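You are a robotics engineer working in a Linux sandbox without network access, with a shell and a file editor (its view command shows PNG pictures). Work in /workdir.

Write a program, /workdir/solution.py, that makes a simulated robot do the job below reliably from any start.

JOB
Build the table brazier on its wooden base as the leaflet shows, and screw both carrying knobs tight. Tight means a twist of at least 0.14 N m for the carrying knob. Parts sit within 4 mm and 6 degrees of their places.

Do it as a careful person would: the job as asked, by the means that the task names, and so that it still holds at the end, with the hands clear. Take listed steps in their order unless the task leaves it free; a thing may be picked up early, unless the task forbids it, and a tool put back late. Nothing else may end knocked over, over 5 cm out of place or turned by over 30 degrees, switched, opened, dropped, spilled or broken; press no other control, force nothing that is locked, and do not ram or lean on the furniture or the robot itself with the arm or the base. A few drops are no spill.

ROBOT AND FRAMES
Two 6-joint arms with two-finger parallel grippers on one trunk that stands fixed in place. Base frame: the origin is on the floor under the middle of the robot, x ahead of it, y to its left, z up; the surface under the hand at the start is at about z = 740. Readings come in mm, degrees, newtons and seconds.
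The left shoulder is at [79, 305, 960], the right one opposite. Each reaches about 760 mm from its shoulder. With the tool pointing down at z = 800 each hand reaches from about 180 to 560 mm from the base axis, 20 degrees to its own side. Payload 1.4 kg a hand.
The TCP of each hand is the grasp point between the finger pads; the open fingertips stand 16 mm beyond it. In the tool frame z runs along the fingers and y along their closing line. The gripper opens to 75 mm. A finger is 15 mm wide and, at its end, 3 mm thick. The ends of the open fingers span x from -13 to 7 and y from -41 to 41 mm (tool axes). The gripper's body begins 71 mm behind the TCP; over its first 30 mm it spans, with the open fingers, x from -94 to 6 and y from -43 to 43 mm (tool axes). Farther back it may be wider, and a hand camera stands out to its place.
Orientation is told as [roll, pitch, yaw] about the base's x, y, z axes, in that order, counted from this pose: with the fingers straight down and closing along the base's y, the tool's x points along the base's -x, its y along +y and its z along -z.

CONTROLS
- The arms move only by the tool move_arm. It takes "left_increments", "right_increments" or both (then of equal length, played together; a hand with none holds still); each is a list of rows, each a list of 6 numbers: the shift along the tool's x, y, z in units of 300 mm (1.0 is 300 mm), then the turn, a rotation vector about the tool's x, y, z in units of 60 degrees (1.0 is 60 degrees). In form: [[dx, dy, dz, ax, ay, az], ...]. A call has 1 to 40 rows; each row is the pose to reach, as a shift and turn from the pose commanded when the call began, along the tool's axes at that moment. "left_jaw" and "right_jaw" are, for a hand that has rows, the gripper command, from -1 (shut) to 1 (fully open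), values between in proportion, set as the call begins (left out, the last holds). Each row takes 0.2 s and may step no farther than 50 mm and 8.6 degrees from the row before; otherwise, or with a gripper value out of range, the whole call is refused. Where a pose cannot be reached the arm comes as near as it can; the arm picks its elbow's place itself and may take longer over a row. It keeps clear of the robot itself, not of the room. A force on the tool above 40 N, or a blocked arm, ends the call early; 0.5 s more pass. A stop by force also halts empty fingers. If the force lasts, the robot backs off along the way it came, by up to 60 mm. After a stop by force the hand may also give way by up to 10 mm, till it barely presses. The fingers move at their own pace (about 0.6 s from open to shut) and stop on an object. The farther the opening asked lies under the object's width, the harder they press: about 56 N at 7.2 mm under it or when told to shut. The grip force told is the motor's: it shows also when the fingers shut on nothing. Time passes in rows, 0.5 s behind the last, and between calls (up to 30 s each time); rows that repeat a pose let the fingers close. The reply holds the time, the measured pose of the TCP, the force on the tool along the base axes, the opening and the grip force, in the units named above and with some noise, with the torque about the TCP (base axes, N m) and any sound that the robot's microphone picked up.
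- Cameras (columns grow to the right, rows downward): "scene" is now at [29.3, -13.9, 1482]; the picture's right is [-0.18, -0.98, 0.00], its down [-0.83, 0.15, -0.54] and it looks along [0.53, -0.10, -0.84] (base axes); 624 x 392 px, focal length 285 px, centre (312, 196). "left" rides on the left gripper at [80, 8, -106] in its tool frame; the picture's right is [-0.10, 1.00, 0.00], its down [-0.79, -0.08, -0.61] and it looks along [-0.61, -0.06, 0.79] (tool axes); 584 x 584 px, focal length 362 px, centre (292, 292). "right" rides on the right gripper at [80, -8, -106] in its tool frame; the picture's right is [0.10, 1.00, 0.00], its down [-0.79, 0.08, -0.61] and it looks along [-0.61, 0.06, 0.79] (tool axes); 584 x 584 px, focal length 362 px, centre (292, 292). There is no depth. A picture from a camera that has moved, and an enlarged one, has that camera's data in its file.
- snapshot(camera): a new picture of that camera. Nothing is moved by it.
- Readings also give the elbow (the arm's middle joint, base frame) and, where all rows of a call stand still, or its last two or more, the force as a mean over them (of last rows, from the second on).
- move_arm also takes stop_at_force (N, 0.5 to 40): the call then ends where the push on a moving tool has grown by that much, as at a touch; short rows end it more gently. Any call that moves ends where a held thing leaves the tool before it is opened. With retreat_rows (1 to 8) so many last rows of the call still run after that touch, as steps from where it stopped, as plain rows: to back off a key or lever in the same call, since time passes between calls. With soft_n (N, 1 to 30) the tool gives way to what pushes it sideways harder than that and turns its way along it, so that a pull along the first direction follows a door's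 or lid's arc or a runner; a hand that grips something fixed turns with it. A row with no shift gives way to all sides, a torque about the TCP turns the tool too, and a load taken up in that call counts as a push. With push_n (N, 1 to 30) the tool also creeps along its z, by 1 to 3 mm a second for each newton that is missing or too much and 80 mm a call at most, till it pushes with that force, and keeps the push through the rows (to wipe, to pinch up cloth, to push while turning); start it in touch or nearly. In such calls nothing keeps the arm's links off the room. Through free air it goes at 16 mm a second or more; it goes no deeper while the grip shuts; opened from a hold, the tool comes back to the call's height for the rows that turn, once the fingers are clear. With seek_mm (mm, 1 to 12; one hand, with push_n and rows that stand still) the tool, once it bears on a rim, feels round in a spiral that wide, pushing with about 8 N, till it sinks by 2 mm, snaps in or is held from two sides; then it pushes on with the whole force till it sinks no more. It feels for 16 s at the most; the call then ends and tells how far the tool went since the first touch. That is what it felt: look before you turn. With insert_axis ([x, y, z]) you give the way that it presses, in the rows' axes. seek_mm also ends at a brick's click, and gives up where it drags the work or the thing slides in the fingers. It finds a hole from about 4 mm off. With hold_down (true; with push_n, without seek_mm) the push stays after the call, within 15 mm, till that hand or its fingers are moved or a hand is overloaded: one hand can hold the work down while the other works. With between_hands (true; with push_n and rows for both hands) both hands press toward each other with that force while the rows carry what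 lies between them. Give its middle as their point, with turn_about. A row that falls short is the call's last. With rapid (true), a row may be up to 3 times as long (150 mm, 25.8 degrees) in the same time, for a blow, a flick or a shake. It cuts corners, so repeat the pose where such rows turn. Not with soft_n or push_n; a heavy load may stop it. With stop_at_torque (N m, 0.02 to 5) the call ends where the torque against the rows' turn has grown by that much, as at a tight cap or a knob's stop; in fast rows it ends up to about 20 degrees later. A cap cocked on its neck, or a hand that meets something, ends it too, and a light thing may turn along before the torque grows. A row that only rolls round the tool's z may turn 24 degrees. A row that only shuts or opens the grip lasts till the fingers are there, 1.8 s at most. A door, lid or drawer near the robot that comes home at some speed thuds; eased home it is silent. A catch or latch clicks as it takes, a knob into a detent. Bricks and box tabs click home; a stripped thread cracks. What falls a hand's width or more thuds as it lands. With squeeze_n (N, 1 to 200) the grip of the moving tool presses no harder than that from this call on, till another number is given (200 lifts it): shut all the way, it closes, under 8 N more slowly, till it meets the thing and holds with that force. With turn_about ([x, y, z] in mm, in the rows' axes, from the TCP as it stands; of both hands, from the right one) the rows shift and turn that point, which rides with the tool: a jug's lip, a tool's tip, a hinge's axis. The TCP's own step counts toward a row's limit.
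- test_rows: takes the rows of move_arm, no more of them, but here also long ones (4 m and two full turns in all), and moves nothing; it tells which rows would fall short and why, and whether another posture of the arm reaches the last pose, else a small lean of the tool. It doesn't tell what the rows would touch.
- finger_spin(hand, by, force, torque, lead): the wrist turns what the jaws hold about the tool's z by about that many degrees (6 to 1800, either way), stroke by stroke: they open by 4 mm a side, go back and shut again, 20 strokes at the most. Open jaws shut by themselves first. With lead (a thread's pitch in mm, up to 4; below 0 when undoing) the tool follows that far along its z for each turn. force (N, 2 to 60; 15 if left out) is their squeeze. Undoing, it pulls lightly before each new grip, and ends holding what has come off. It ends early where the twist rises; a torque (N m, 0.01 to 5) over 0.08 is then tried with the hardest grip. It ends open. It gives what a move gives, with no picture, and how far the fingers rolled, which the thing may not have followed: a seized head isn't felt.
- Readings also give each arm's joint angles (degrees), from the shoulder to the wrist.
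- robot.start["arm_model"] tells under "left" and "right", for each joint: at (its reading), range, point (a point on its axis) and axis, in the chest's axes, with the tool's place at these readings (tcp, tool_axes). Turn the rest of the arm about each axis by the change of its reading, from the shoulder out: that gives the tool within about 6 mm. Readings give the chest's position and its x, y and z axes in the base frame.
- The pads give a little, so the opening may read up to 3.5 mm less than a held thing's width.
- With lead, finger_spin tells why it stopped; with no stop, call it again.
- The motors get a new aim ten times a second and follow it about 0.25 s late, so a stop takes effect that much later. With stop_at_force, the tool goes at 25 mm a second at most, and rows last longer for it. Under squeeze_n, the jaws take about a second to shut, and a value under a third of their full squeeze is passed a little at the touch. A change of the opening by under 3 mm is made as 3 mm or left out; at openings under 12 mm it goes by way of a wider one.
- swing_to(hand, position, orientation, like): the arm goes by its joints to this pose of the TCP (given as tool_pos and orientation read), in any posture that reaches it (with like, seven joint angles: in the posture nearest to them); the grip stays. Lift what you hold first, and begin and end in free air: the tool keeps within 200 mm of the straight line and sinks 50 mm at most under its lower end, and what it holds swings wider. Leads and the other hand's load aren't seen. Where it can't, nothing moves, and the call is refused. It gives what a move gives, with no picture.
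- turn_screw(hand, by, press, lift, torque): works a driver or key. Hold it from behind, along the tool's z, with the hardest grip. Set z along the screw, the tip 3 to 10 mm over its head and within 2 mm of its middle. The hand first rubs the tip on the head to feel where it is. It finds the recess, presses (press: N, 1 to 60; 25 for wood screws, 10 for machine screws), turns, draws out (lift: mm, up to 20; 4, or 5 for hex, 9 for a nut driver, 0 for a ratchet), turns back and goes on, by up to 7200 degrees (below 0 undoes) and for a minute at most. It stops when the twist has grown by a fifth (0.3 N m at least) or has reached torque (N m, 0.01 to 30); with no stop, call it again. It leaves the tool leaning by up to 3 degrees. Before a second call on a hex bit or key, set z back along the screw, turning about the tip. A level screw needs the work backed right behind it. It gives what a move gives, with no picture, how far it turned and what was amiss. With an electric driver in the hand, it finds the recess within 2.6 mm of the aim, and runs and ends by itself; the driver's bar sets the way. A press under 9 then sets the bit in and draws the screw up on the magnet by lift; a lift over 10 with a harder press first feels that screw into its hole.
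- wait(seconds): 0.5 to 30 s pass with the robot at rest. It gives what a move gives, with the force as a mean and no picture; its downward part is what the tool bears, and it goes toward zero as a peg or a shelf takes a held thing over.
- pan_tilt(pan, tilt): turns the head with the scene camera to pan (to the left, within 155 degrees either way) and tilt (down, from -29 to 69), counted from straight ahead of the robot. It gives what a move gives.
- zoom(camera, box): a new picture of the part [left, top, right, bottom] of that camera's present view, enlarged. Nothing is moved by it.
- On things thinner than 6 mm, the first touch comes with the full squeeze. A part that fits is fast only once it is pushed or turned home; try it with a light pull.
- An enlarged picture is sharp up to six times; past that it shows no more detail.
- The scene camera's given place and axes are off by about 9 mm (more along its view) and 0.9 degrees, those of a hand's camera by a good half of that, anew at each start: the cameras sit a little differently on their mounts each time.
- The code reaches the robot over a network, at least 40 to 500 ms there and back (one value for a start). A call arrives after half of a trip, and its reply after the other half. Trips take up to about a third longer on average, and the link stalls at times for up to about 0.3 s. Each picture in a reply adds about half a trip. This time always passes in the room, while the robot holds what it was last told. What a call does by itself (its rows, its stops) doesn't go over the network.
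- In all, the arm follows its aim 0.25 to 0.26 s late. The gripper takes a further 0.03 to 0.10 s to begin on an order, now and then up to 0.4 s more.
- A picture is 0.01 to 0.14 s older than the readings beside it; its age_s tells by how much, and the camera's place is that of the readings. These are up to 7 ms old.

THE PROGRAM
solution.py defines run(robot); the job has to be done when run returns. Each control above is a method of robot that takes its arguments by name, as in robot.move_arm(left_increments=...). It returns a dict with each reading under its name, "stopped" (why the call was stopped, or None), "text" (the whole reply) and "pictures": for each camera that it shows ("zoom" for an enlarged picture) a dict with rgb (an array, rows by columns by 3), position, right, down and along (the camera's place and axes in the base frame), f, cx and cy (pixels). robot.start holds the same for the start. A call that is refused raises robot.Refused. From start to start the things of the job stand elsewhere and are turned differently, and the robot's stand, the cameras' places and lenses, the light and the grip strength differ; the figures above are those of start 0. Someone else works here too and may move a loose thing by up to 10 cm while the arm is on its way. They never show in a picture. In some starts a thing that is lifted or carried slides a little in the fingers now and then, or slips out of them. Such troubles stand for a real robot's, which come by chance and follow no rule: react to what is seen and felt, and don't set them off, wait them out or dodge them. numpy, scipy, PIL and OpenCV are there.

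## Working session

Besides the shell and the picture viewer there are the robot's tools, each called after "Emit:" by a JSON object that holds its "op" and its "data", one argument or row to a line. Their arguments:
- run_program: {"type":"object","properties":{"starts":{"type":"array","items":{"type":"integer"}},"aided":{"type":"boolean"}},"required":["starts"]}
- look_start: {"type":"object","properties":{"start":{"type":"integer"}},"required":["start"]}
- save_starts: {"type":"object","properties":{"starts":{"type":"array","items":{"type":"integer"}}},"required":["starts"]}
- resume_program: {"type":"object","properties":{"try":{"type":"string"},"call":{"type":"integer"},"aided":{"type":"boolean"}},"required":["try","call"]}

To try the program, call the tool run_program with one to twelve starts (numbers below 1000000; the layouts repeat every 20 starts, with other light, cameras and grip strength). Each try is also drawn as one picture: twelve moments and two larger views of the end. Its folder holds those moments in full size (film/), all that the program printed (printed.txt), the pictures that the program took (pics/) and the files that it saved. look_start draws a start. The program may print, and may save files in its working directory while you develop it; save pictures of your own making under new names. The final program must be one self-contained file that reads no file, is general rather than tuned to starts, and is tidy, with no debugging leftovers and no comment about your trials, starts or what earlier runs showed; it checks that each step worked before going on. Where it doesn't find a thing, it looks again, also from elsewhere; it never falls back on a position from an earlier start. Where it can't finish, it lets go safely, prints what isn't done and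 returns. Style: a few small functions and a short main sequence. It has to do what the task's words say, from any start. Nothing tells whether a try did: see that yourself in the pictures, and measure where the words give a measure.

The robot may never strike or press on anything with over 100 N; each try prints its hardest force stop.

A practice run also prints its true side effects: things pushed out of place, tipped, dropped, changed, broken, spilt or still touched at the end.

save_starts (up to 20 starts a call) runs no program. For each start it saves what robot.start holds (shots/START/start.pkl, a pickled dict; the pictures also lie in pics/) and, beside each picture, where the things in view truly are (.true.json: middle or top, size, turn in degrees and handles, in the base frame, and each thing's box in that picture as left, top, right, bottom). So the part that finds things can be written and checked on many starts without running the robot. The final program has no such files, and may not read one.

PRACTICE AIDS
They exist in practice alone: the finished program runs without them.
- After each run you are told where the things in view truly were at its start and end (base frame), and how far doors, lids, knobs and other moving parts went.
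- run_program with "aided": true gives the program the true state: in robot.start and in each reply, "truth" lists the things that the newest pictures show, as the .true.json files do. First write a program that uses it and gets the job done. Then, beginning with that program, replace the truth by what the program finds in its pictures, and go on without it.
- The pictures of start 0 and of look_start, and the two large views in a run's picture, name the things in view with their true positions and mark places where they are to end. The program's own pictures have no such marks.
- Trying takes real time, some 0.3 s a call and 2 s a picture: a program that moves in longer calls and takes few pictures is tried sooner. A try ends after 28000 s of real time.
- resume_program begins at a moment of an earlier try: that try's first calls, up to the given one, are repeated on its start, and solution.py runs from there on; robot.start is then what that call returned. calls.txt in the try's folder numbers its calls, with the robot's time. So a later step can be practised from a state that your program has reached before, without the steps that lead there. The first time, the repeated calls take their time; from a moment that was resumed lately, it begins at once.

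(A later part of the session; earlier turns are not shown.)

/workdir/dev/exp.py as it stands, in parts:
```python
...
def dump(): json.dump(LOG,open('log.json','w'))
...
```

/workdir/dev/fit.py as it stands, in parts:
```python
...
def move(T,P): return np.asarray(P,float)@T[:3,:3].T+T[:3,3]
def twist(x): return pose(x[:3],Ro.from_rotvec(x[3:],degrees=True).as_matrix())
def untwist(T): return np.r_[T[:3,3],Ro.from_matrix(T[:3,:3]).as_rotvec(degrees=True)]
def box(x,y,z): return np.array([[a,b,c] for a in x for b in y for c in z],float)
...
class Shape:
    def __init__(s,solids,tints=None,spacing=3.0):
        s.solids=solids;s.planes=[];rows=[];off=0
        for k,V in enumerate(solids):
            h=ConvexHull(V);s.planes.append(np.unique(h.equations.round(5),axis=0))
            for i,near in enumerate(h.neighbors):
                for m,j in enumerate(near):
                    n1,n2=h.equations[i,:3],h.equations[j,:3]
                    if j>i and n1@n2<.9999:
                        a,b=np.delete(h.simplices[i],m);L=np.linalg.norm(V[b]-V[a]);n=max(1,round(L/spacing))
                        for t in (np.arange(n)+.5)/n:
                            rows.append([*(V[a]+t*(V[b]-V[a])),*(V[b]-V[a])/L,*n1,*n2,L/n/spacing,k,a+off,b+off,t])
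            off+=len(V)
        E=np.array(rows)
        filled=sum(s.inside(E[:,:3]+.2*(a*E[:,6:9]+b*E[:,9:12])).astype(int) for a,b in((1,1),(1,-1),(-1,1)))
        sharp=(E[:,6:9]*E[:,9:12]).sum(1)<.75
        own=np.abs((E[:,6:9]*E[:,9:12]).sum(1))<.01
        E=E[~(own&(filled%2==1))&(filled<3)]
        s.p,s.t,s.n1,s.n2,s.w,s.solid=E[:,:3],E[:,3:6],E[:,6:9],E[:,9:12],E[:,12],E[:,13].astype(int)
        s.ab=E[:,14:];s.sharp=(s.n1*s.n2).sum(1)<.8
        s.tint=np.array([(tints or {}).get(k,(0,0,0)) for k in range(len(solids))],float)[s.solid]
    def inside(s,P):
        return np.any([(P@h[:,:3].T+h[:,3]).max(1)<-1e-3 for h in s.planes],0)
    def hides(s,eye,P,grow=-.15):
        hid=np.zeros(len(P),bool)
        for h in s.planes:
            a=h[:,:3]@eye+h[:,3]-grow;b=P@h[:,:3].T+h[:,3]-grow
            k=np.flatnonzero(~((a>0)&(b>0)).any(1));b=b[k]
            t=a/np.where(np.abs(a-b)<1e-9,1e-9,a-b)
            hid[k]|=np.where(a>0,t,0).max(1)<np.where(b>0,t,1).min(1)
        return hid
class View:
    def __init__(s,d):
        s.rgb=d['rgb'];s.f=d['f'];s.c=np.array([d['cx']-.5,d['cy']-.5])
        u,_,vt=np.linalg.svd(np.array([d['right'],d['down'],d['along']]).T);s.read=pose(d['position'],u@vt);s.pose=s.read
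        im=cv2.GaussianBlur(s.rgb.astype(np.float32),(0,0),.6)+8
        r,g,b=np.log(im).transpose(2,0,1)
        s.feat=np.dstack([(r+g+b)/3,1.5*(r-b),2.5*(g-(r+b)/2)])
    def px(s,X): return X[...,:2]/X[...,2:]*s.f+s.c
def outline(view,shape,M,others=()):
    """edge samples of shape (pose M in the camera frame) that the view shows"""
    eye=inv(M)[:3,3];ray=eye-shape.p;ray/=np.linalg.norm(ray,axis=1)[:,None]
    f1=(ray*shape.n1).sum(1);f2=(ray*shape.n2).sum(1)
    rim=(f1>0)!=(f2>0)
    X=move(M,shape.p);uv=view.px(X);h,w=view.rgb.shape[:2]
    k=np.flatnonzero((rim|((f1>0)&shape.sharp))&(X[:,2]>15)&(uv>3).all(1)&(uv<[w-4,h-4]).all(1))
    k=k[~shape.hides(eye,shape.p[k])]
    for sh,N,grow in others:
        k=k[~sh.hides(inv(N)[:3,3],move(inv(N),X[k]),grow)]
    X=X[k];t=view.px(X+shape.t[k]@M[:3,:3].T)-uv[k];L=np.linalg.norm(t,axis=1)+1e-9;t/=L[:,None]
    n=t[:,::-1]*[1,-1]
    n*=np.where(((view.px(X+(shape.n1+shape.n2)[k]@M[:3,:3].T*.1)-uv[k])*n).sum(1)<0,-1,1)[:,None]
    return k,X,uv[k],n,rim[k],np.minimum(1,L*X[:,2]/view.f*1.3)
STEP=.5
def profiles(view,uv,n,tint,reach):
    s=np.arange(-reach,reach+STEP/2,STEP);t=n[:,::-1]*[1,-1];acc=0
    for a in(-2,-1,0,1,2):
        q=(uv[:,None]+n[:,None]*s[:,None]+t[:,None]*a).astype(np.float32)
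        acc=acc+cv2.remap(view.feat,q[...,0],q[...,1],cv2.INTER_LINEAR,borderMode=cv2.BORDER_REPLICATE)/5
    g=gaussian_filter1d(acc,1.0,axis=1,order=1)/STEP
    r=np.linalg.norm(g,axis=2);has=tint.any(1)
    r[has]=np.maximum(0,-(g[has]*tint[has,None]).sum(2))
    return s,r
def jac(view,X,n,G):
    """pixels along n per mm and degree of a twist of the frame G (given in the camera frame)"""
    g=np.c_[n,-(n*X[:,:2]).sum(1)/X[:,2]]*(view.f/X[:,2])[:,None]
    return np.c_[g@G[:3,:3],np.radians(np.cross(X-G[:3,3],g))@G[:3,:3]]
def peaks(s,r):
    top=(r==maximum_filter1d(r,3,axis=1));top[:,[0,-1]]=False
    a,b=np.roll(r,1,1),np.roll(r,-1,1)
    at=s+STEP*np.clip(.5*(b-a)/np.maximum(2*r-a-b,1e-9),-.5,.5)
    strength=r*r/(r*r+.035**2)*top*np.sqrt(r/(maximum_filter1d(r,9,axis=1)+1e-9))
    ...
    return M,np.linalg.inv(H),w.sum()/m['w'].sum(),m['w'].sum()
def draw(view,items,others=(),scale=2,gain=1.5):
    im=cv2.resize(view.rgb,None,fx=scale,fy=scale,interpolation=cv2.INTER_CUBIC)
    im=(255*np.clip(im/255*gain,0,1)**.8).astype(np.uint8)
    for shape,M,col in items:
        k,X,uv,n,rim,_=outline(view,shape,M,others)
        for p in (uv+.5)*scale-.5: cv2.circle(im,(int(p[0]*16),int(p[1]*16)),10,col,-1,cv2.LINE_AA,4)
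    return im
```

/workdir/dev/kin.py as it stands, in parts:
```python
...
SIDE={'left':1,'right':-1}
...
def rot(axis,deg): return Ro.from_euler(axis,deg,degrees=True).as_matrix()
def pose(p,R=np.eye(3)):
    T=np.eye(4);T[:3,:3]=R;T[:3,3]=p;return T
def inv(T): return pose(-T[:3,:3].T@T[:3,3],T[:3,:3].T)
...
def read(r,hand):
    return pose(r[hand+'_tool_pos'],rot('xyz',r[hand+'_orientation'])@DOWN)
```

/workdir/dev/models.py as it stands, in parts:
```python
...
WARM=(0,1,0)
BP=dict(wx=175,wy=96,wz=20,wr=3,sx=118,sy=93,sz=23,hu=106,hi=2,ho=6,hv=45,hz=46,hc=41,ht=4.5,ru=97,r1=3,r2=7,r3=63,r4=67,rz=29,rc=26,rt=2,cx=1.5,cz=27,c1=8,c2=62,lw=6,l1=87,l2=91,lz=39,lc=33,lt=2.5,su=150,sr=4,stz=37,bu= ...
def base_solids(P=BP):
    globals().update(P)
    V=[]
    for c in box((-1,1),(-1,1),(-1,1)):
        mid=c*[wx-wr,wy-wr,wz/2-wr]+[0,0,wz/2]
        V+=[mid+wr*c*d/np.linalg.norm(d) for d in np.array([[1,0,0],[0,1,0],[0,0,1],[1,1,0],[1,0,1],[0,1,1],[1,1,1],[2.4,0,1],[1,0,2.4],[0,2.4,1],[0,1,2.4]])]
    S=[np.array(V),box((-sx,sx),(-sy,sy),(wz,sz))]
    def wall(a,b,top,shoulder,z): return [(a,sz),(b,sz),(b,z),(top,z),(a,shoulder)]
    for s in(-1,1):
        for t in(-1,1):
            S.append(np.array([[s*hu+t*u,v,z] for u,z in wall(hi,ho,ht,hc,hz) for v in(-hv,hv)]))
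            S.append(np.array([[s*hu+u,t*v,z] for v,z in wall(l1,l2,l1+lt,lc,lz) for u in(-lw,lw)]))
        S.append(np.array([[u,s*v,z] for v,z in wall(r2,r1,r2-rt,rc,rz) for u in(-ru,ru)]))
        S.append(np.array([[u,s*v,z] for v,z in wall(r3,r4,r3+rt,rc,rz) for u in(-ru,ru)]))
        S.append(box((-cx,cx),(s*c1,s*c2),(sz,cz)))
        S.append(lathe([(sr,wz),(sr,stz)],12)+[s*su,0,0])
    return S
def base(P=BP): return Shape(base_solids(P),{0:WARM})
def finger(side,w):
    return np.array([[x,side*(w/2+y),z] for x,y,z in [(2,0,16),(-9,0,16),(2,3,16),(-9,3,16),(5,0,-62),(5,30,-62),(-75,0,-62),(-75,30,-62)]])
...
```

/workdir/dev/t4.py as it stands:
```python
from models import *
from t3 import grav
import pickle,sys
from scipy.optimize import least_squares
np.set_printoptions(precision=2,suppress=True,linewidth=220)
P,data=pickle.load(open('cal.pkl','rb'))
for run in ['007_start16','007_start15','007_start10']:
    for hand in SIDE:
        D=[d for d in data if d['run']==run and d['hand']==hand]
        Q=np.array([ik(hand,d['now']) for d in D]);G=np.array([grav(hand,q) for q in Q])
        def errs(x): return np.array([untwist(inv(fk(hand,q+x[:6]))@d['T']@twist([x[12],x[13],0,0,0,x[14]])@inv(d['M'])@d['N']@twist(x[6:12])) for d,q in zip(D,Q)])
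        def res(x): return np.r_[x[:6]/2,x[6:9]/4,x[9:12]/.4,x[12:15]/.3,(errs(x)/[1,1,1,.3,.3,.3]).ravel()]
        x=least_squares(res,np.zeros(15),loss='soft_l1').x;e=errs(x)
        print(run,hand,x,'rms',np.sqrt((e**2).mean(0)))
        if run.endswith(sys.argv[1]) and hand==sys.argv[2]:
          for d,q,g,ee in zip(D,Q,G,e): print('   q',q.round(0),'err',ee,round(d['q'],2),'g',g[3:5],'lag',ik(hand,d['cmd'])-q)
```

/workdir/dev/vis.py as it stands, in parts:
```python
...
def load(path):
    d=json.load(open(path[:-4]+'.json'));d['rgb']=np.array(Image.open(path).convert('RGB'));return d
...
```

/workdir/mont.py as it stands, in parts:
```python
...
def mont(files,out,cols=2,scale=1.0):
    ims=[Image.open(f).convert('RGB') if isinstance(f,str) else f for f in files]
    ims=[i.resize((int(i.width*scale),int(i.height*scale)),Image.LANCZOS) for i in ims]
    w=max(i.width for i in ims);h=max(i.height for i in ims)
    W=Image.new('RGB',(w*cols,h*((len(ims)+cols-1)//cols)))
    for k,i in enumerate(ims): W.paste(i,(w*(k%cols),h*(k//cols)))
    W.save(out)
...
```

```bash
cd /workdir/dev; python3 - <<'E'
s=open('fit.py').read()
a=s.index('class View:');b=s.index('def draw(')
new='''class View:
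    def __init__(s,d):
        s.rgb=d['rgb'];s.f=d['f'];s.c=np.array([d['cx']-.5,d['cy']-.5])
        u,_,vt=np.linalg.svd(np.array([d['right'],d['down'],d['along']]).T);s.read=pose(d['position'],u@vt);s.pose=s.read
        r,g,b=cv2.GaussianBlur(s.rgb.astype(np.float32),(0,0),.7).transpose(2,0,1);L=(r+g+b)/3+6
        s.tone=np.dstack([L,(r-b)/L,(g-(r+b)/2)/L])
        G=np.stack([cv2.Sobel(s.tone,cv2.CV_32F,1-k,k) for k in(0,1)]);G[...,1:]*=L[...,None]
        s.grad=G/np.maximum(1.5*np.median(np.abs(G[:,::3,::3]),axis=(0,1,2)),2).astype(np.float32);s.maps={}
    def px(s,X): return X[...,:2]/np.maximum(X[...,2:],1)*s.f+s.c
    def gaps(s,tint):
        if tint not in s.maps:
            out=[];h,w=s.rgb.shape[:2]
            for a in np.arange(8)*np.pi/8:
                c,n=np.float32([np.cos(a),np.sin(a)]);K=np.zeros((7,7),np.float32)
                for k in range(-3,4): K[3+round(k*c),3-round(k*n)]+=1/7
                gn,gt=(cv2.filter2D(s.grad[0]*p+s.grad[1]*q,-1,K) for p,q in((c,n),(-n,c)))
                for sign in(1,-1) if any(tint) else(1,):
                    r=response(sign*gn,gt,tint);sh=(round(n*1.2),round(c*1.2))
                    edge=(r>EDGE)&(r>=np.roll(r,sh,(0,1)))&(r>=np.roll(r,(-sh[0],-sh[1]),(0,1)))
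                    out.append(cv2.distanceTransform((~edge).astype(np.uint8),cv2.DIST_L2,3).clip(0,250).astype(np.uint8))
            s.maps[tint]=np.array(out[::2]+out[1::2] if any(tint) else out+out)
        return s.maps[tint]
EDGE=3.2
def response(gn,gt,tint):
    if any(tint): t=np.float32(tint);return np.maximum(0,-gn@t-.7*np.abs(gt@t))
    return np.sqrt(np.maximum(0,(gn*gn-gt*gt)@np.ones(3,np.float32)))
def cover(view,others):
    m=np.zeros(view.rgb.shape[:2],np.uint8)
    for sh,N,grow in others:
        for V in sh.solids:
            X=move(N,V);X=X[X[:,2]>5]
            if len(X)>2:
                hull=cv2.convexHull(view.px(X).clip(-5e3,5e3).astype(np.int32));cv2.fillConvexPoly(m,hull,1);cv2.polylines(m,[hull],True,1,2*grow+1)
    m[:4]=m[-4:]=m[:,:4]=m[:,-4:]=1
    return m
def pick(img,uv):
    h,w=img.shape[-2:];return np.clip(uv[...,1]+.5,0,h-1).astype(int),np.clip(uv[...,0]+.5,0,w-1).astype(int)
def outline(view,shape,M,mask=None,solids=()):
    eye=inv(M)[:3,3];ray=eye-shape.p;ray/=np.linalg.norm(ray,axis=1)[:,None]
    f1=(ray*shape.n1).sum(1);f2=(ray*shape.n2).sum(1)
    rim=(f1>0)!=(f2>0)
    X=move(M,shape.p);uv=view.px(X)
    ok=(rim|((f1>0)&shape.sharp))&(X[:,2]>15)&(np.abs(uv-292)<380).all(1)
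    if mask is not None: ok&=mask[pick(mask,uv)]==0
    k=np.flatnonzero(ok);k=k[~shape.hides(eye,shape.p[k])]
    for sh,N,grow in solids:
        k=k[~sh.hides(inv(N)[:3,3],move(inv(N),X[k]),grow)]
    X=X[k];t=view.px(X+shape.t[k]@M[:3,:3].T)-uv[k];L=np.linalg.norm(t,axis=1)+1e-9;t/=L[:,None]
    n=t[:,::-1]*[1,-1]
    n*=np.where(((view.px(X+(shape.n1+shape.n2)[k]@M[:3,:3].T*.1)-uv[k])*n).sum(1)<0,-1,1)[:,None]
    tint=shape.tint[k]*rim[k,None]
    w=shape.w[k]*np.minimum(1,L*X[:,2]/view.f*1.3)*np.minimum(1,view.f/X[:,2])*np.where(rim[k],1,.5)*(1+tint.any(1))
    return dict(k=k,X=X,uv=uv[k],n=n,tint=tint,w=w)
STEP=.5
def measure(view,m,reach):
    s=np.arange(-reach,reach+STEP/2,STEP);n=m['n'].astype(np.float32);t=n[:,::-1]*np.float32([1,-1]);gx=gy=0
    for a in range(-3,4):
        q=(m['uv'][:,None]+n[:,None]*s[:,None]+t[:,None]*a).astype(np.float32)
        gx,gy=(old+cv2.remap(g,q[...,0],q[...,1],cv2.INTER_CUBIC)/7 for old,g in zip((gx,gy),view.grad))
    gn,gt=(gx*d[:,:1,None]+gy*d[:,1:,None] for d in(n,t));r=np.zeros(gn.shape[:2])
    for tint in np.unique(m['tint'],axis=0):
        k=(m['tint']==tint).all(1);r[k]=response(gn[k],gt[k],tint)
    top=(r==maximum_filter1d(r,3,axis=1));top[:,[0,-1]]=False
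    a,b=np.roll(r,1,1),np.roll(r,-1,1)
    m['at']=s+STEP*np.clip(.5*(b-a)/np.maximum(2*r-a-b,1e-9),-.5,.5)
    m['st']=r**4/(r**4+EDGE**4)*top*np.sqrt(r/(maximum_filter1d(r,11,axis=1)+1e-9))
    return m
def jac(view,X,n,G):
    g=np.c_[n,-(n*X[:,:2]).sum(1)/X[:,2]]*(view.f/X[:,2])[:,None]
    return np.c_[g@G[:3,:3],np.radians(np.cross(X-G[:3,3],g))@G[:3,:3]]
def pull(m,d,sig):
    e=m['st']*np.exp(-.5*((m['at']-d[:,None])/sig)**2);tot=e.sum(1)
    return (e*m['at']).sum(1)/(tot+1e-9),m['w']*tot/(tot+.3)
def search(view,shape,M0,cov,mask,solids,rng,keep=3):
    m=outline(view,shape,M0,None,solids);J=jac(view,m['X'],m['n'],M0);seen=mask[pick(mask,m['uv'])]==0
    if seen.sum()<3: return [M0]
    spread=np.median(np.sqrt(np.einsum('ij,jk,ik->i',J[seen],cov,J[seen])))
    if spread<1.2: return [M0]
    k=rng.choice(len(J),300,p=m['w']/m['w'].sum());P=shape.p[m['k'][k]];n=m['n'][k]
    tints,kind=np.unique(m['tint'][k],axis=0,return_inverse=True)
    D=np.concatenate([view.gaps(tuple(t)) for t in tints]);D[:,mask>0]=255
    layer=kind.ravel()*16+np.rint(np.arctan2(n[:,1],n[:,0])*8/np.pi).astype(int)%16
    L=np.linalg.cholesky(cov);Z=np.zeros((1,6));H=L.T@J[seen].T@J[seen]@L/seen.sum()
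    for i,sig in enumerate(np.geomspace(max(spread/2.5,1.5),1.2,7)):
        step=np.linalg.cholesky(np.linalg.inv(np.eye(6)+H/(1.5*sig)**2))*.8 if i else np.eye(6)*1.3
        Z=np.r_[Z,Z[rng.integers(len(Z),size=1500)]+rng.normal(size=(1500,6))@step.T]
        x=Z@L.T;X=(P@Ro.from_rotvec(x[:,3:],degrees=True).as_matrix().transpose(0,2,1)+x[:,None,:3])@M0[:3,:3].T+M0[:3,3]
        d=D[(layer,*pick(mask,view.px(X)))];table=np.exp(-.5*(np.arange(256)/sig)**2)
        table[255]=np.median(table[d[d<255]].mean(keepdims=True))
        score=table[d].sum(1)/max(30,(d<255).sum(1).mean())*80-.5*(Z*Z).sum(1)
        Z=Z[np.argsort(-score)[:400]];best=[0]
        for j in range(len(Z)):
            e=Z[best]-Z[j]
            if len(best)<30 and np.einsum('ij,jk,ik->i',e,H,e).min()>sig**2: best.append(j)
        Z=Z[best]
    return [M0@twist(L@z) for z in Z[:keep]]
def refine(view,shape,M,M0,cov,mask,solids):
    info=np.linalg.inv(cov)
    for sigmas in((2,2,1.5,1.5,1.2),(1.2,1,1),(.8,.8,.8)):
        m=outline(view,shape,M,mask,solids)
        if len(m['k'])<3: return M0,cov,0,0,-1e9
        measure(view,m,3*sigmas[0]+1);J=jac(view,m['X'],m['n'],M);x0=untwist(inv(M)@M0);x=np.zeros(6)
        for sig in sigmas:
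            y,w=pull(m,J@x,sig);W=w/(6*sig*sig)
            H=J.T@(J*W[:,None])+info;x=np.linalg.solve(H,J.T@(W*y)+info@x0)
        M=M@twist(x)
    q=w.sum()/m['w'].sum()
    return M,np.linalg.inv(H),q,m['w'].sum(),100*q-.5*(x-x0)@info@(x-x0)
def fit(view,shape,M0,cov,mask,solids=(),rng=np.random.default_rng(0)):
    return max((refine(view,shape,M,M0,cov,mask,solids) for M in search(view,shape,M0,cov,mask,solids,rng)),key=lambda r:r[-1])[:4]
def draw(view,items,mask=None,scale=2,gain=1.5):
    im=cv2.resize(view.rgb,None,fx=scale,fy=scale,interpolation=cv2.INTER_CUBIC)
    im=(255*np.clip(im/255*gain,0,1)**.8).astype(np.uint8)
    for shape,M,col in items:
        for p in (outline(view,shape,M,mask)['uv']+.5)*scale-.5: cv2.circle(im,(int(p[0]*16),int(p[1]*16)),10,col,-1,cv2.LINE_AA,4)
    return im
'''
open('fit.py','w').write(s[:a]+new)
s=open('models.py').read()
s=s[:s.index('def finger(')]
s=s.replace("{0:WARM}","{0:WARM,1:(0,-1,0)}")
a=s.index('BP=');b=s.index('def base_solids')
s=s[:a]+"BP=dict(wx=175,wy=96,wz=22,wr=5,sx=118,sy=92,sz=24,hu=106,hi=2,ho=6,hv=45,hz=46,hc=42,ht=4.3,ru=96,r1=3,r2=7,r3=63,r4=67,rz=30,rc=26,rt=2,cx=1,cz=28,c1=8,c2=62,lw=6,l1=87,l2=91,lz=38,lc=33,lt=2.5,su=150,sr=4,stz=38)\n"+s[b:]
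s+='''
FP=dict(x0=6,z0=16,t0=3,f0=-4,x1=5.5,z1=-10,t1=8.4,f1=-22,x2=5.5,z2=-50,t2=23,f2=-60,x3=5.5,z3=-62,t3=25,f3=-75)
def finger_solids(w,P=FP):
    S=[]
    for side in(1,-1):
        lev=[np.array([[x,side*(w/2+y),P[f'z{i}']] for x,y in[(P[f'x{i}'],0),(P[f'x{i}'],P[f't{i}']),(P[f'f{i}'],0),(P[f'f{i}'],P[f't{i}']*.8)]]) for i in range(4)]
        S+=[np.vstack(lev[i:i+2]) for i in range(3)]
    return S
def fingers(w,P=FP): return Shape(finger_solids(w,P),{k:(-1,0,0) for k in range(6)},2.0)
def gripper(w): return Shape(finger_solids(w)+[box((-94,8),(-75,75),(-100,-61))],spacing=50)
'''
open('models.py','w').write(s)
E
cat > t8.py <<'E'
from vis import load
from models import *
from PIL import Image
import glob,json,sys,pickle
sys.path.append('..');from mont import mont
np.set_printoptions(precision=2,suppress=True,linewidth=220)
cams=[]
for run in ['004_start8','007_start16','007_start15','007_start10']:
    log=[l for l in json.load(open(f'../runs/{run}/log.json')) if l['kind']=='pic']
    files=sorted(f for f in glob.glob(f'../runs/{run}/pics/*.png') if ('left' in f or 'right' in f) and '/000' not in f)
    for h in SIDE:
        c=[]
        for f,l in zip(files,log):
            if l['hand']==h and (abs(l['now'][1][3])>470 and l['now'][0][3]<300):
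                v=View(load(f));c.append((v,inv(v.pose)@np.array(l['now']),l['w']))
        cams.append(c)
for s in range(20):
    st=pickle.load(open(f'../shots/{s}/start.pkl','rb'))
    for h in SIDE:
        v=View(st['pictures'][h]);cams.append([(v,inv(v.pose)@read(st,h),75)])
P=dict(FP);keys=[k for k in P if k not in('z0','z3','x0','f3','x3')]
E=[None]*len(cams);cov=np.diag([5,5,5,.4,.4,.4])**2
def maskof(v,N): return cover(v,[(BODY,N,4)])
BODY=Shape([box((-94,8),(-75,75),(-100,-57))],spacing=50)
for i,c in enumerate(cams):
    v,N,w=c[0];M,_,q,n=fit(v,fingers(w),N,cov,maskof(v,N));E[i]=inv(N)@M
for it in range(8):
    H=np.eye(len(keys))*.3;g=np.zeros(len(keys));qs=[];cache={};back=[]
    for i,c in enumerate(cams):
        A=np.linalg.inv(cov)*3;b=-A@untwist(E[i]);C=0
        for v,N,w in c:
            w=round(w*2)/2
            if w not in cache:
                F=fingers(w,P);V0=np.vstack(finger_solids(w,P));dV=np.array([(np.vstack(finger_solids(w,{**P,k:P[k]+.01}))-V0)/.01 for k in keys])
                a,bb,t=F.ab[:,0].astype(int),F.ab[:,1].astype(int),F.ab[:,2:];cache[w]=F,dV[:,a]*(1-t)+dV[:,bb]*t
            F,dP=cache[w];M=N@E[i]
            m=outline(v,F,M,maskof(v,M));k=m['tint'].any(1);m={a:x[k] for a,x in m.items()};measure(v,m,12);J=jac(v,m['X'],m['n'],M);Jp=np.einsum('ic,kic->ik',J[:,:3],dP[:,m['k']])
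            y,ww=pull(m,0*m['w'],[4,3,2,2,1.5,1.2,1,1][it]);qs.append(ww.sum()/m['w'].sum())
            A=A+J.T@(J*ww[:,None]);b=b+J.T@(ww*y);C=C+J.T@(Jp*ww[:,None]);H+=Jp.T@(Jp*ww[:,None]);g+=Jp.T@(ww*y)
        Ai=np.linalg.inv(A);H-=C.T@Ai@C;g-=C.T@Ai@b;back.append((Ai,b,C))
    x=np.linalg.solve(H,g)
    for k,dx in zip(keys,x):P[k]+=dx
    for i,(Ai,b,C) in enumerate(back): E[i]=E[i]@twist(Ai@(b-C@x))
    X=np.array([untwist(e) for e in E]);print(np.mean(qs),np.abs(x).max(),X.mean(0),X.std(0))
print({k:round(float(v),2) for k,v in P.items()});print(X[:8])
ims=[Image.fromarray(draw(v,[(fingers(w,P),N@E[i],(0,255,0))],maskof(v,N@E[i]),scale=1)[180:500]) for i in (0,1,2,3,10,11,12,13,14) for v,N,w in cams[i][-3:][:1]]
mont(ims,'../tmp/a.png',3,1)
pickle.dump((P,E[:8]),open('fing.pkl','wb'))
E
time python3 t8.py
```

```text
0.6606164964948155 9.666827039432032 [ 1.45 -0.39 -2.84  0.05 -0.03  0.11] [3.71 3.5  5.83 0.3  0.31 0.29]
0.5718924549489313 1.3932460039279733 [ 1.57 -0.39 -2.94  0.04 -0.04  0.07] [3.73 3.51 5.86 0.33 0.32 0.27]
0.5585208169915625 0.4501308206965764 [ 1.61 -0.39 -3.    0.02 -0.04  0.05] [3.75 3.51 5.85 0.3  0.3  0.23]
0.5359405137396134 0.5852593920784043 [ 1.63 -0.38 -3.02  0.03 -0.06  0.05] [3.76 3.51 5.84 0.31 0.3  0.22]
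0.5206730355314629 0.3458491647639701 [ 1.6  -0.38 -3.01  0.03 -0.06  0.04] [3.76 3.51 5.83 0.3  0.29 0.21]
0.5052698267455792 0.3789409526028304 [ 1.55 -0.38 -2.99  0.02 -0.05  0.04] [3.76 3.52 5.83 0.28 0.28 0.19]
0.4885427732130951 0.38556418030967615 [ 1.48 -0.38 -2.97  0.02 -0.04  0.04] [3.76 3.52 5.83 0.27 0.27 0.18]
0.48751687520346476 0.32847713356251396 [ 1.46 -0.38 -2.95  0.02 -0.04  0.04] [3.77 3.53 5.83 0.26 0.27 0.17]
{'x0': 6.0, 'z0': 16.0, 't0': 2.74, 'f0': -6.2, 'x1': 6.68, 'z1': -11.19, 't1': 6.92, 'f1': -26.51, 'x2': 7.8, 'z2': -47.08, 't2': 20.49, 'f2': -47.92, 'x3': 5.5, 'z3': -62.0, 't3': 28.46, 'f3': -75.0}
[[ -1.94   3.6    8.09  -0.08   0.58   0.36]
 [  4.76   2.1   -2.11   0.26  -0.24   0.03]
 [  3.13   3.73  -8.66   0.11  -0.63   0.05]
 [  7.42   3.85  -7.37   0.3   -0.18   0.21]
 [ -2.73  -1.92  -9.95  -0.27  -0.48   0.13]
 [  2.24   0.37  -3.41   0.    -0.24   0.3 ]
 [  3.66  -4.39 -10.06   0.08   0.03   0.42]
 [  0.11  -3.59  -2.29  -0.15   0.06  -0.18]]
real	0m25.178s
user	0m23.288s
sys	0m1.585s
```

View /workdir/tmp/a.png

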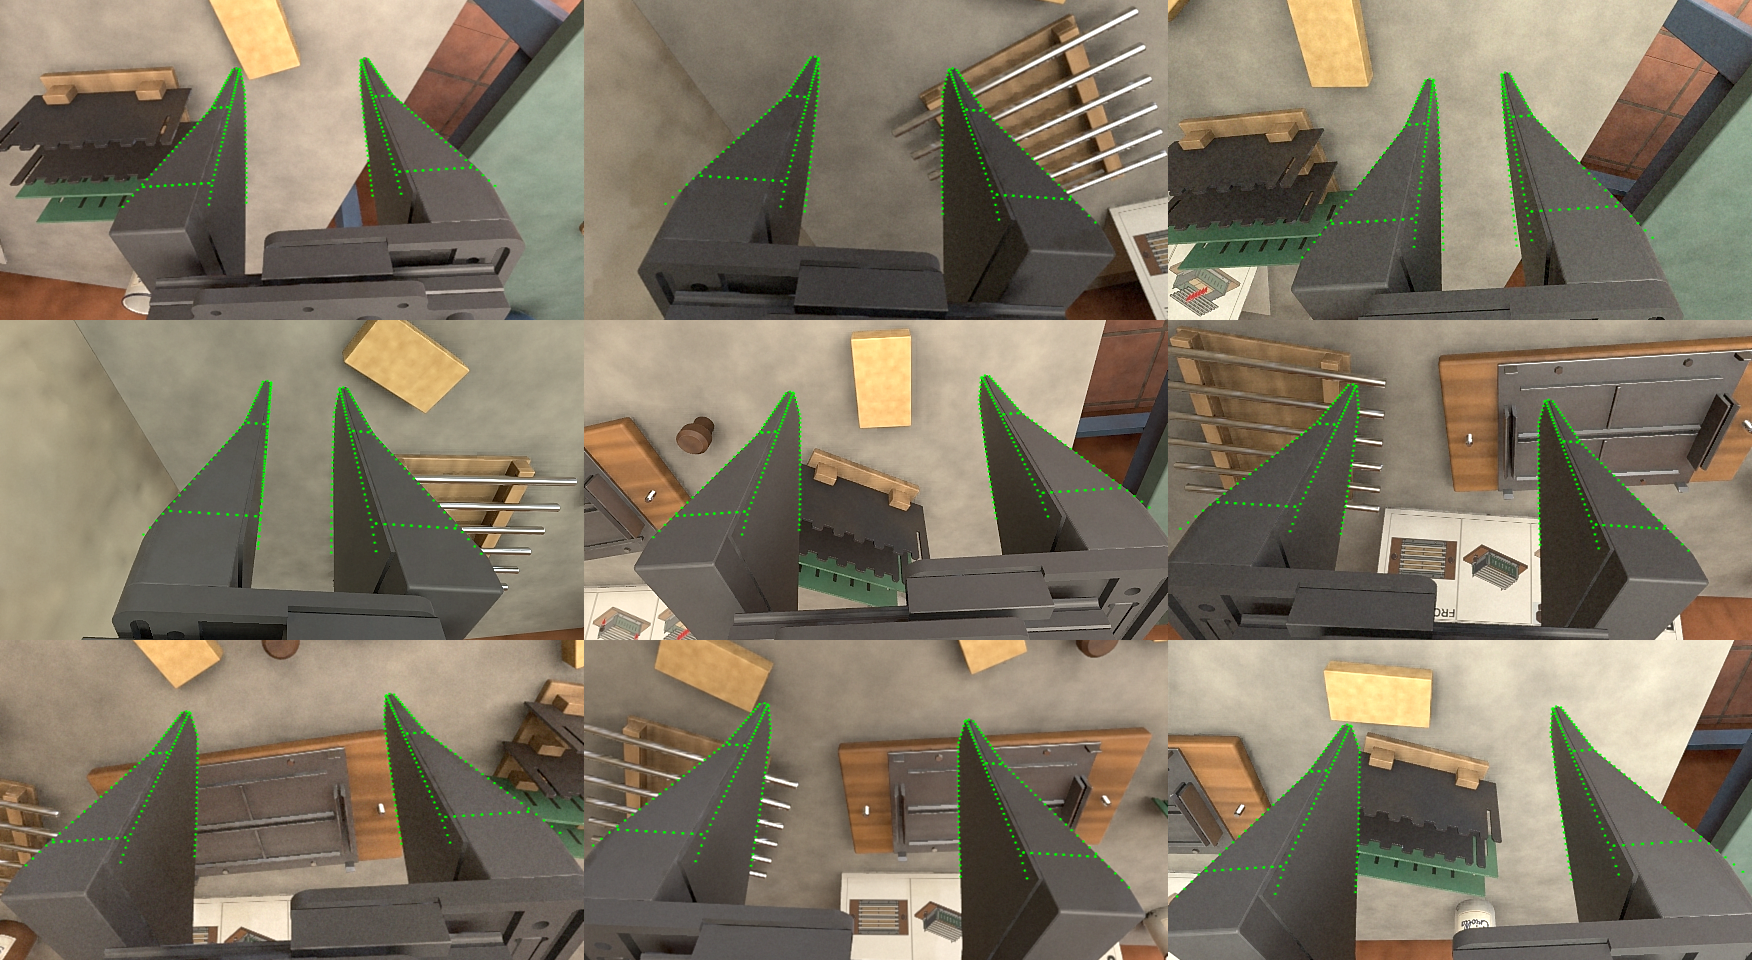

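```bash
cd /workdir/dev; python3 - <<'E'
s=open('fit.py').read()
a=s.index("        filled=sum(");b=s.index("        s.p,s.t,s.n1")
s=s[:a]+'''        p,n1,n2=E[:,:3],E[:,6:9],E[:,9:12];false=s.inside(p+.1*(n1+n2))
        for a,b in((n1,n2),(n2,n1)):
            on=b-a*(a*b).sum(1)[:,None];on*=.4/np.linalg.norm(on,axis=1)[:,None]
            false|=s.inside(p+on-.18*a)&~s.inside(p+on+.18*a)
        E=E[~false]
'''+s[b:]
open('fit.py','w').write(s)
s=open('models.py').read()
a=s.index('FP=');b=s.index('def finger_solids')
s=s[:a]+"FP=dict(x0=6.7,z0=13.5,t0=2.75,f0=-5.5,x1=7.4,z1=-13.7,t1=6.9,f1=-25.8,x2=8.5,z2=-49.6,t2=20.5,f2=-47.2,x3=6.2,z3=-64.5,t3=26,f3=-62)\n"+s[b:]
s=s.replace('(-100,-61)','(-100,-63)')
open('models.py','w').write(s)
E
cat > t9.py <<'E'
from vis import load
from models import *
import glob,json,sys,pickle,time
np.set_printoptions(precision=2,suppress=True,linewidth=220)
_,E=pickle.load(open('fing.pkl','rb'));B=base();G=gripper(75);data=[];print(len(B.p))
for ri,run in enumerate(['004_start8','007_start16','007_start15','007_start10']):
    L=json.load(open(f'../runs/{run}/log.json'));b=L[0].get('b',dict(centre=[512,0],yaw=-90));T=pose([*b['centre'][:2],740],rot('z',b['yaw']))
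    log=[dict(l,prev=L[i-1]) for i,l in enumerate(L) if l['kind']=='pic']
    files=sorted(f for f in glob.glob(f'../runs/{run}/pics/*.png') if ('left' in f or 'right' in f) and '/000' not in f)
    for hi,h in enumerate(SIDE):
        e=E[2*ri+hi]@pose([-.7,0,2.5]);qs=[];t0=time.time()
        for f,l in zip(files,log):
            now=np.array(l['now'])
            if abs(now[1,3])>250 or l['hand']!=h: continue
            v=View(load(f));N=inv(v.pose)@now@e;M0=N@inv(now)@T
            A=inv(T)@now;R=A[:3,:3];p=A[:3,3];Ad=np.block([[np.eye(3),np.radians(np.cross(np.eye(3),p).T*-1)],[np.zeros((3,3)),np.eye(3)]])
            cov=Ad@np.diag([10,10,10,2,2,2.5])**2@Ad.T
            M,cov,q,n=fit(v,B,M0,cov,cover(v,[(G,N,5)]));qs.append(q)
            data.append(dict(run=run,f=f,hand=h,now=now,N=N,M=M,T=T,q=q,n=n,cov=cov,cmd=np.array(l['prev']['cmd']),F=l['prev']['f']))
        print(run,h,np.array(qs),(time.time()-t0)/len(qs))
pickle.dump((BP,data),open('cal.pkl','wb'))
E
python3 t9.py; sed -i "s/for run in \['007_start16'/for run in ['004_start8','007_start16'/; s/x\[6:9\]\/4/x[6:9]\/2/" t4.py; python3 t4.py 16 left
```

```text
2126
004_start8 left [0.62 0.63 0.6  0.64 0.65] 0.4479992866516113
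004_start8 right [0.6  0.58 0.57 0.66 0.63 0.57 0.62] 0.49621244839259554
007_start16 left [0.64 0.6  0.58 0.59 0.59 0.62 0.55 0.58 0.6  0.57 0.57 0.59 0.65 0.65 0.66 0.64 0.63 0.58 0.64 0.64 0.6 ] 0.43134590557643343
007_start16 right [0.6  0.59 0.64 0.7  0.71 0.68 0.62 0.61 0.69 0.7  0.7  0.64 0.65 0.66 0.63 0.6  0.61 0.58 0.68 0.68 0.64] 0.5033442179361979
007_start15 left [0.56 0.56 0.57 0.61 0.62 0.58 0.6  0.61 0.61 0.61 0.61 0.56 0.66 0.66 0.55 0.59 0.59 0.64 0.59 0.58 0.57] 0.4867915425981794
007_start15 right [0.57 0.56 0.58 0.66 0.66 0.57 0.56 0.56 0.59 0.53 0.53 0.58 0.57 0.58 0.59 0.58 0.57 0.58 0.58 0.58 0.61] 0.49132239250909715
007_start10 left [0.59 0.55 0.55 0.55 0.54 0.57 0.6  0.59 0.51 0.57 0.59 0.59 0.67 0.68 0.62 0.66 0.66 0.6  0.64 0.63 0.61] 0.455457539785476
007_start10 right [0.66 0.66 0.59 0.54 0.54 0.58 0.63 0.62 0.61 0.6  0.63 0.56 0.58 0.58 0.59 0.62 0.62 0.6  0.55 0.55 0.59] 0.46392163776216055
004_start8 left [ 0.19  0.46 -0.7   0.88 -0.24 -2.11 -0.28  0.25  0.75  0.45  0.02  0.05 -0.03 -0.04 -0.04] rms [0.68 0.79 1.45 0.06 0.7  0.16]
004_start8 right [-0.73  1.86 -1.6   1.74  0.3   3.19 -0.5   0.64  4.8   0.05  0.26 -0.1   0.05 -0.09 -0.06] rms [1.12 1.62 3.12 0.41 0.58 0.15]
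007_start16 left [ 1.16  2.08 -2.23  4.09  0.26 -0.59 -0.42  0.51  1.51  0.28  0.07 -0.01 -0.22 -3.52  0.45] rms [1.09 1.31 1.32 0.67 0.5  0.15]
   q [-32.  53.  43.  85.  -0.  60.] err [ 0.23  1.94 -1.23  0.54 -0.36 -0.05] 0.64 g [-0.02  0.03] lag [-0.07  0.33 -0.3   0.06  0.05  0.32]
   q [-32.  52.  46.  83.   0.  60.] err [-0.03  1.65  0.2   0.94 -0.37 -0.  ] 0.6 g [-0.05  0.03] lag [-0.15 -0.65 -0.28 -0.28 -0.11  0.04]
   q [-38.  42.  64.  51.   9.  45.] err [ 1.3   1.01  1.79  0.98  0.77 -0.12] 0.58 g [ 0.61 -0.07] lag [-0.09 -0.46  0.1  -0.3   0.36  0.  ]
   q [-36.  58.  36.  86.   0.   4.] err [-0.85 -1.35 -1.24 -0.07  0.26  0.17] 0.59 g [-0.02  0.  ] lag [ 0.09  0.33 -0.05  0.21 -0.24 -0.18]
   q [-36.  58.  35.  87.   0.   4.] err [-1.55 -0.76 -1.54 -0.07  0.09  0.13] 0.59 g [-0.02  0.  ] lag [ 0.22  0.52 -0.67  0.63 -0.24  0.05]
   q [-23.  59.  29.  92.   0.  -2.] err [-0.31 -3.2  -2.   -0.23 -0.03  0.15] 0.62 g [-0.05 -0.  ] lag [ 0.23  0.08 -0.36 -0.01 -0.01 -0.12]
   q [-34.  58.  35.  88.   0.  14.] err [ 2.14 -1.62 -0.34 -2.34 -1.8  -0.38] 0.55 g [-0.06  0.01] lag [-0.27 -0.69  0.43 -0.69 -0.08  0.18]
   q [-34.  57.  37.  87.   0.  14.] err [-0.01  1.35 -0.27  0.08 -0.25  0.09] 0.58 g [-0.06  0.01] lag [-0.26 -0.79  0.55 -0.7  -0.08  0.09]
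   q [-31.  37.  67.  73.   2.  21.] err [ 0.3  -1.7   1.22  0.13  0.16  0.01] 0.6 g [ 0.04 -0.01] lag [ 0.11 -0.65  0.47 -0.64  0.21  0.3 ]
   q [-34.  60.  29.  90.   0.  28.] err [-0.31  0.43 -1.18 -0.37  0.05 -0.15] 0.57 g [-0.01  0.01] lag [-0.28  0.72 -0.9   0.84 -0.46  0.34]
   q [-34.  60.  28.  92.   0.  28.] err [-0.1   0.25 -1.22 -0.5   0.06 -0.19] 0.57 g [-0.02  0.01] lag [-0.31  0.53 -0.68  0.59 -0.46  0.3 ]
   q [-34.  44.  56.  81.   0.  60.] err [-1.8   0.21  0.56  0.66  0.04  0.25] 0.59 g [-0.04  0.03] lag [ 0.17 -0.42 -0.13 -0.21 -0.09  0.34]
   q [-35.  34.  72.  75.   0.  63.] err [ 1.55 -0.7   3.06  0.06 -0.51 -0.08] 0.65 g [-0.04  0.03] lag [ 0.   -0.43 -0.03 -0.21 -0.    0.47]
   q [-35.  34.  72.  74.   0.  64.] err [ 1.73 -0.89  2.65 -0.12 -0.39 -0.04] 0.65 g [-0.02  0.03] lag [-0.26  0.45 -0.62 -0.01 -0.09 -0.09]
   q [-42.  43.  62.  74.   0.  66.] err [ 1.81  1.6   0.07  0.61  0.3  -0.09] 0.66 g [-0.01  0.03] lag [-0.28  0.52 -0.55  0.3  -0.1  -0.02]
   q [-40.  51.  48.  81.   0.  19.] err [-1.15  0.41 -0.04  0.04  0.13  0.18] 0.64 g [-0.02  0.01] lag [ 0.11  0.55 -0.75  0.58 -0.13 -0.11]
   q [-40.  52.  46.  81.   0.  19.] err [-1.47  0.08 -0.37 -0.24  0.1   0.19] 0.63 g [-0.02  0.01] lag [ 0.16  0.85 -1.18  0.93 -0.1   0.03]
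   q [-28.  40.  69.  62.  11.  11.] err [ 0.19 -2.07  0.95  0.19  0.6   0.07] 0.58 g [ 0.24 -0.11] lag [ 0.19 -0.52  0.17 -0.19  0.54 -0.17]
   q [-32.  43.  60.  77.   0.  39.] err [ 0.02  0.16  0.61 -0.14 -0.14 -0.1 ] 0.64 g [-0.02  0.02] lag [-0.09  0.52 -0.68  0.53 -0.17  0.58]
   q [-32.  43.  60.  77.   0.  39.] err [-0.16  0.21  0.97 -0.16 -0.19 -0.11] 0.64 g [-0.03  0.02] lag [-0.16  0.13  0.01 -0.04 -0.2   0.21]
   q [-36.  56.  31.  87.  -6. -26.] err [-0.07  0.25 -0.73 -0.69  0.22  0.02] 0.6 g [0.15 0.05] lag [-0.21  0.21 -0.76  0.53 -0.51 -0.11]
007_start16 right [ 1.07  0.83 -1.08  1.    3.15  1.46  0.25  0.49  0.41  0.18  0.48 -0.06  0.14 -0.36 -0.3 ] rms [1.08 1.15 0.9  0.34 0.31 0.11]
007_start15 left [ 0.42  1.2  -1.37  1.62  0.44  1.38 -0.42 -0.23  0.83 -0.06  0.67 -0.03 -0.14 -0.42  0.43] rms [0.77 0.99 1.11 0.21 0.24 0.14]
007_start15 right [ 0.06 -1.4   2.51 -2.71 -0.27  1.86 -1.64  0.31  0.6   0.2   0.63 -0.07 -0.2   0.87  0.68] rms [1.54 1.92 2.55 0.57 0.78 0.25]
007_start10 left [-0.53  0.65 -0.72  0.71 -1.33  3.    0.11 -0.11  0.32 -0.16  0.26 -0.08 -0.18 -1.14  0.26] rms [1.5  1.09 2.38 0.29 0.68 0.11]
007_start10 right [-0.58  1.18 -0.9   2.84  0.49  1.49  0.11 -0.26  0.67 -0.09 -0.13 -0.04  0.39 -5.83  0.04] rms [1.31 1.58 1.84 0.44 0.45 0.19]
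```

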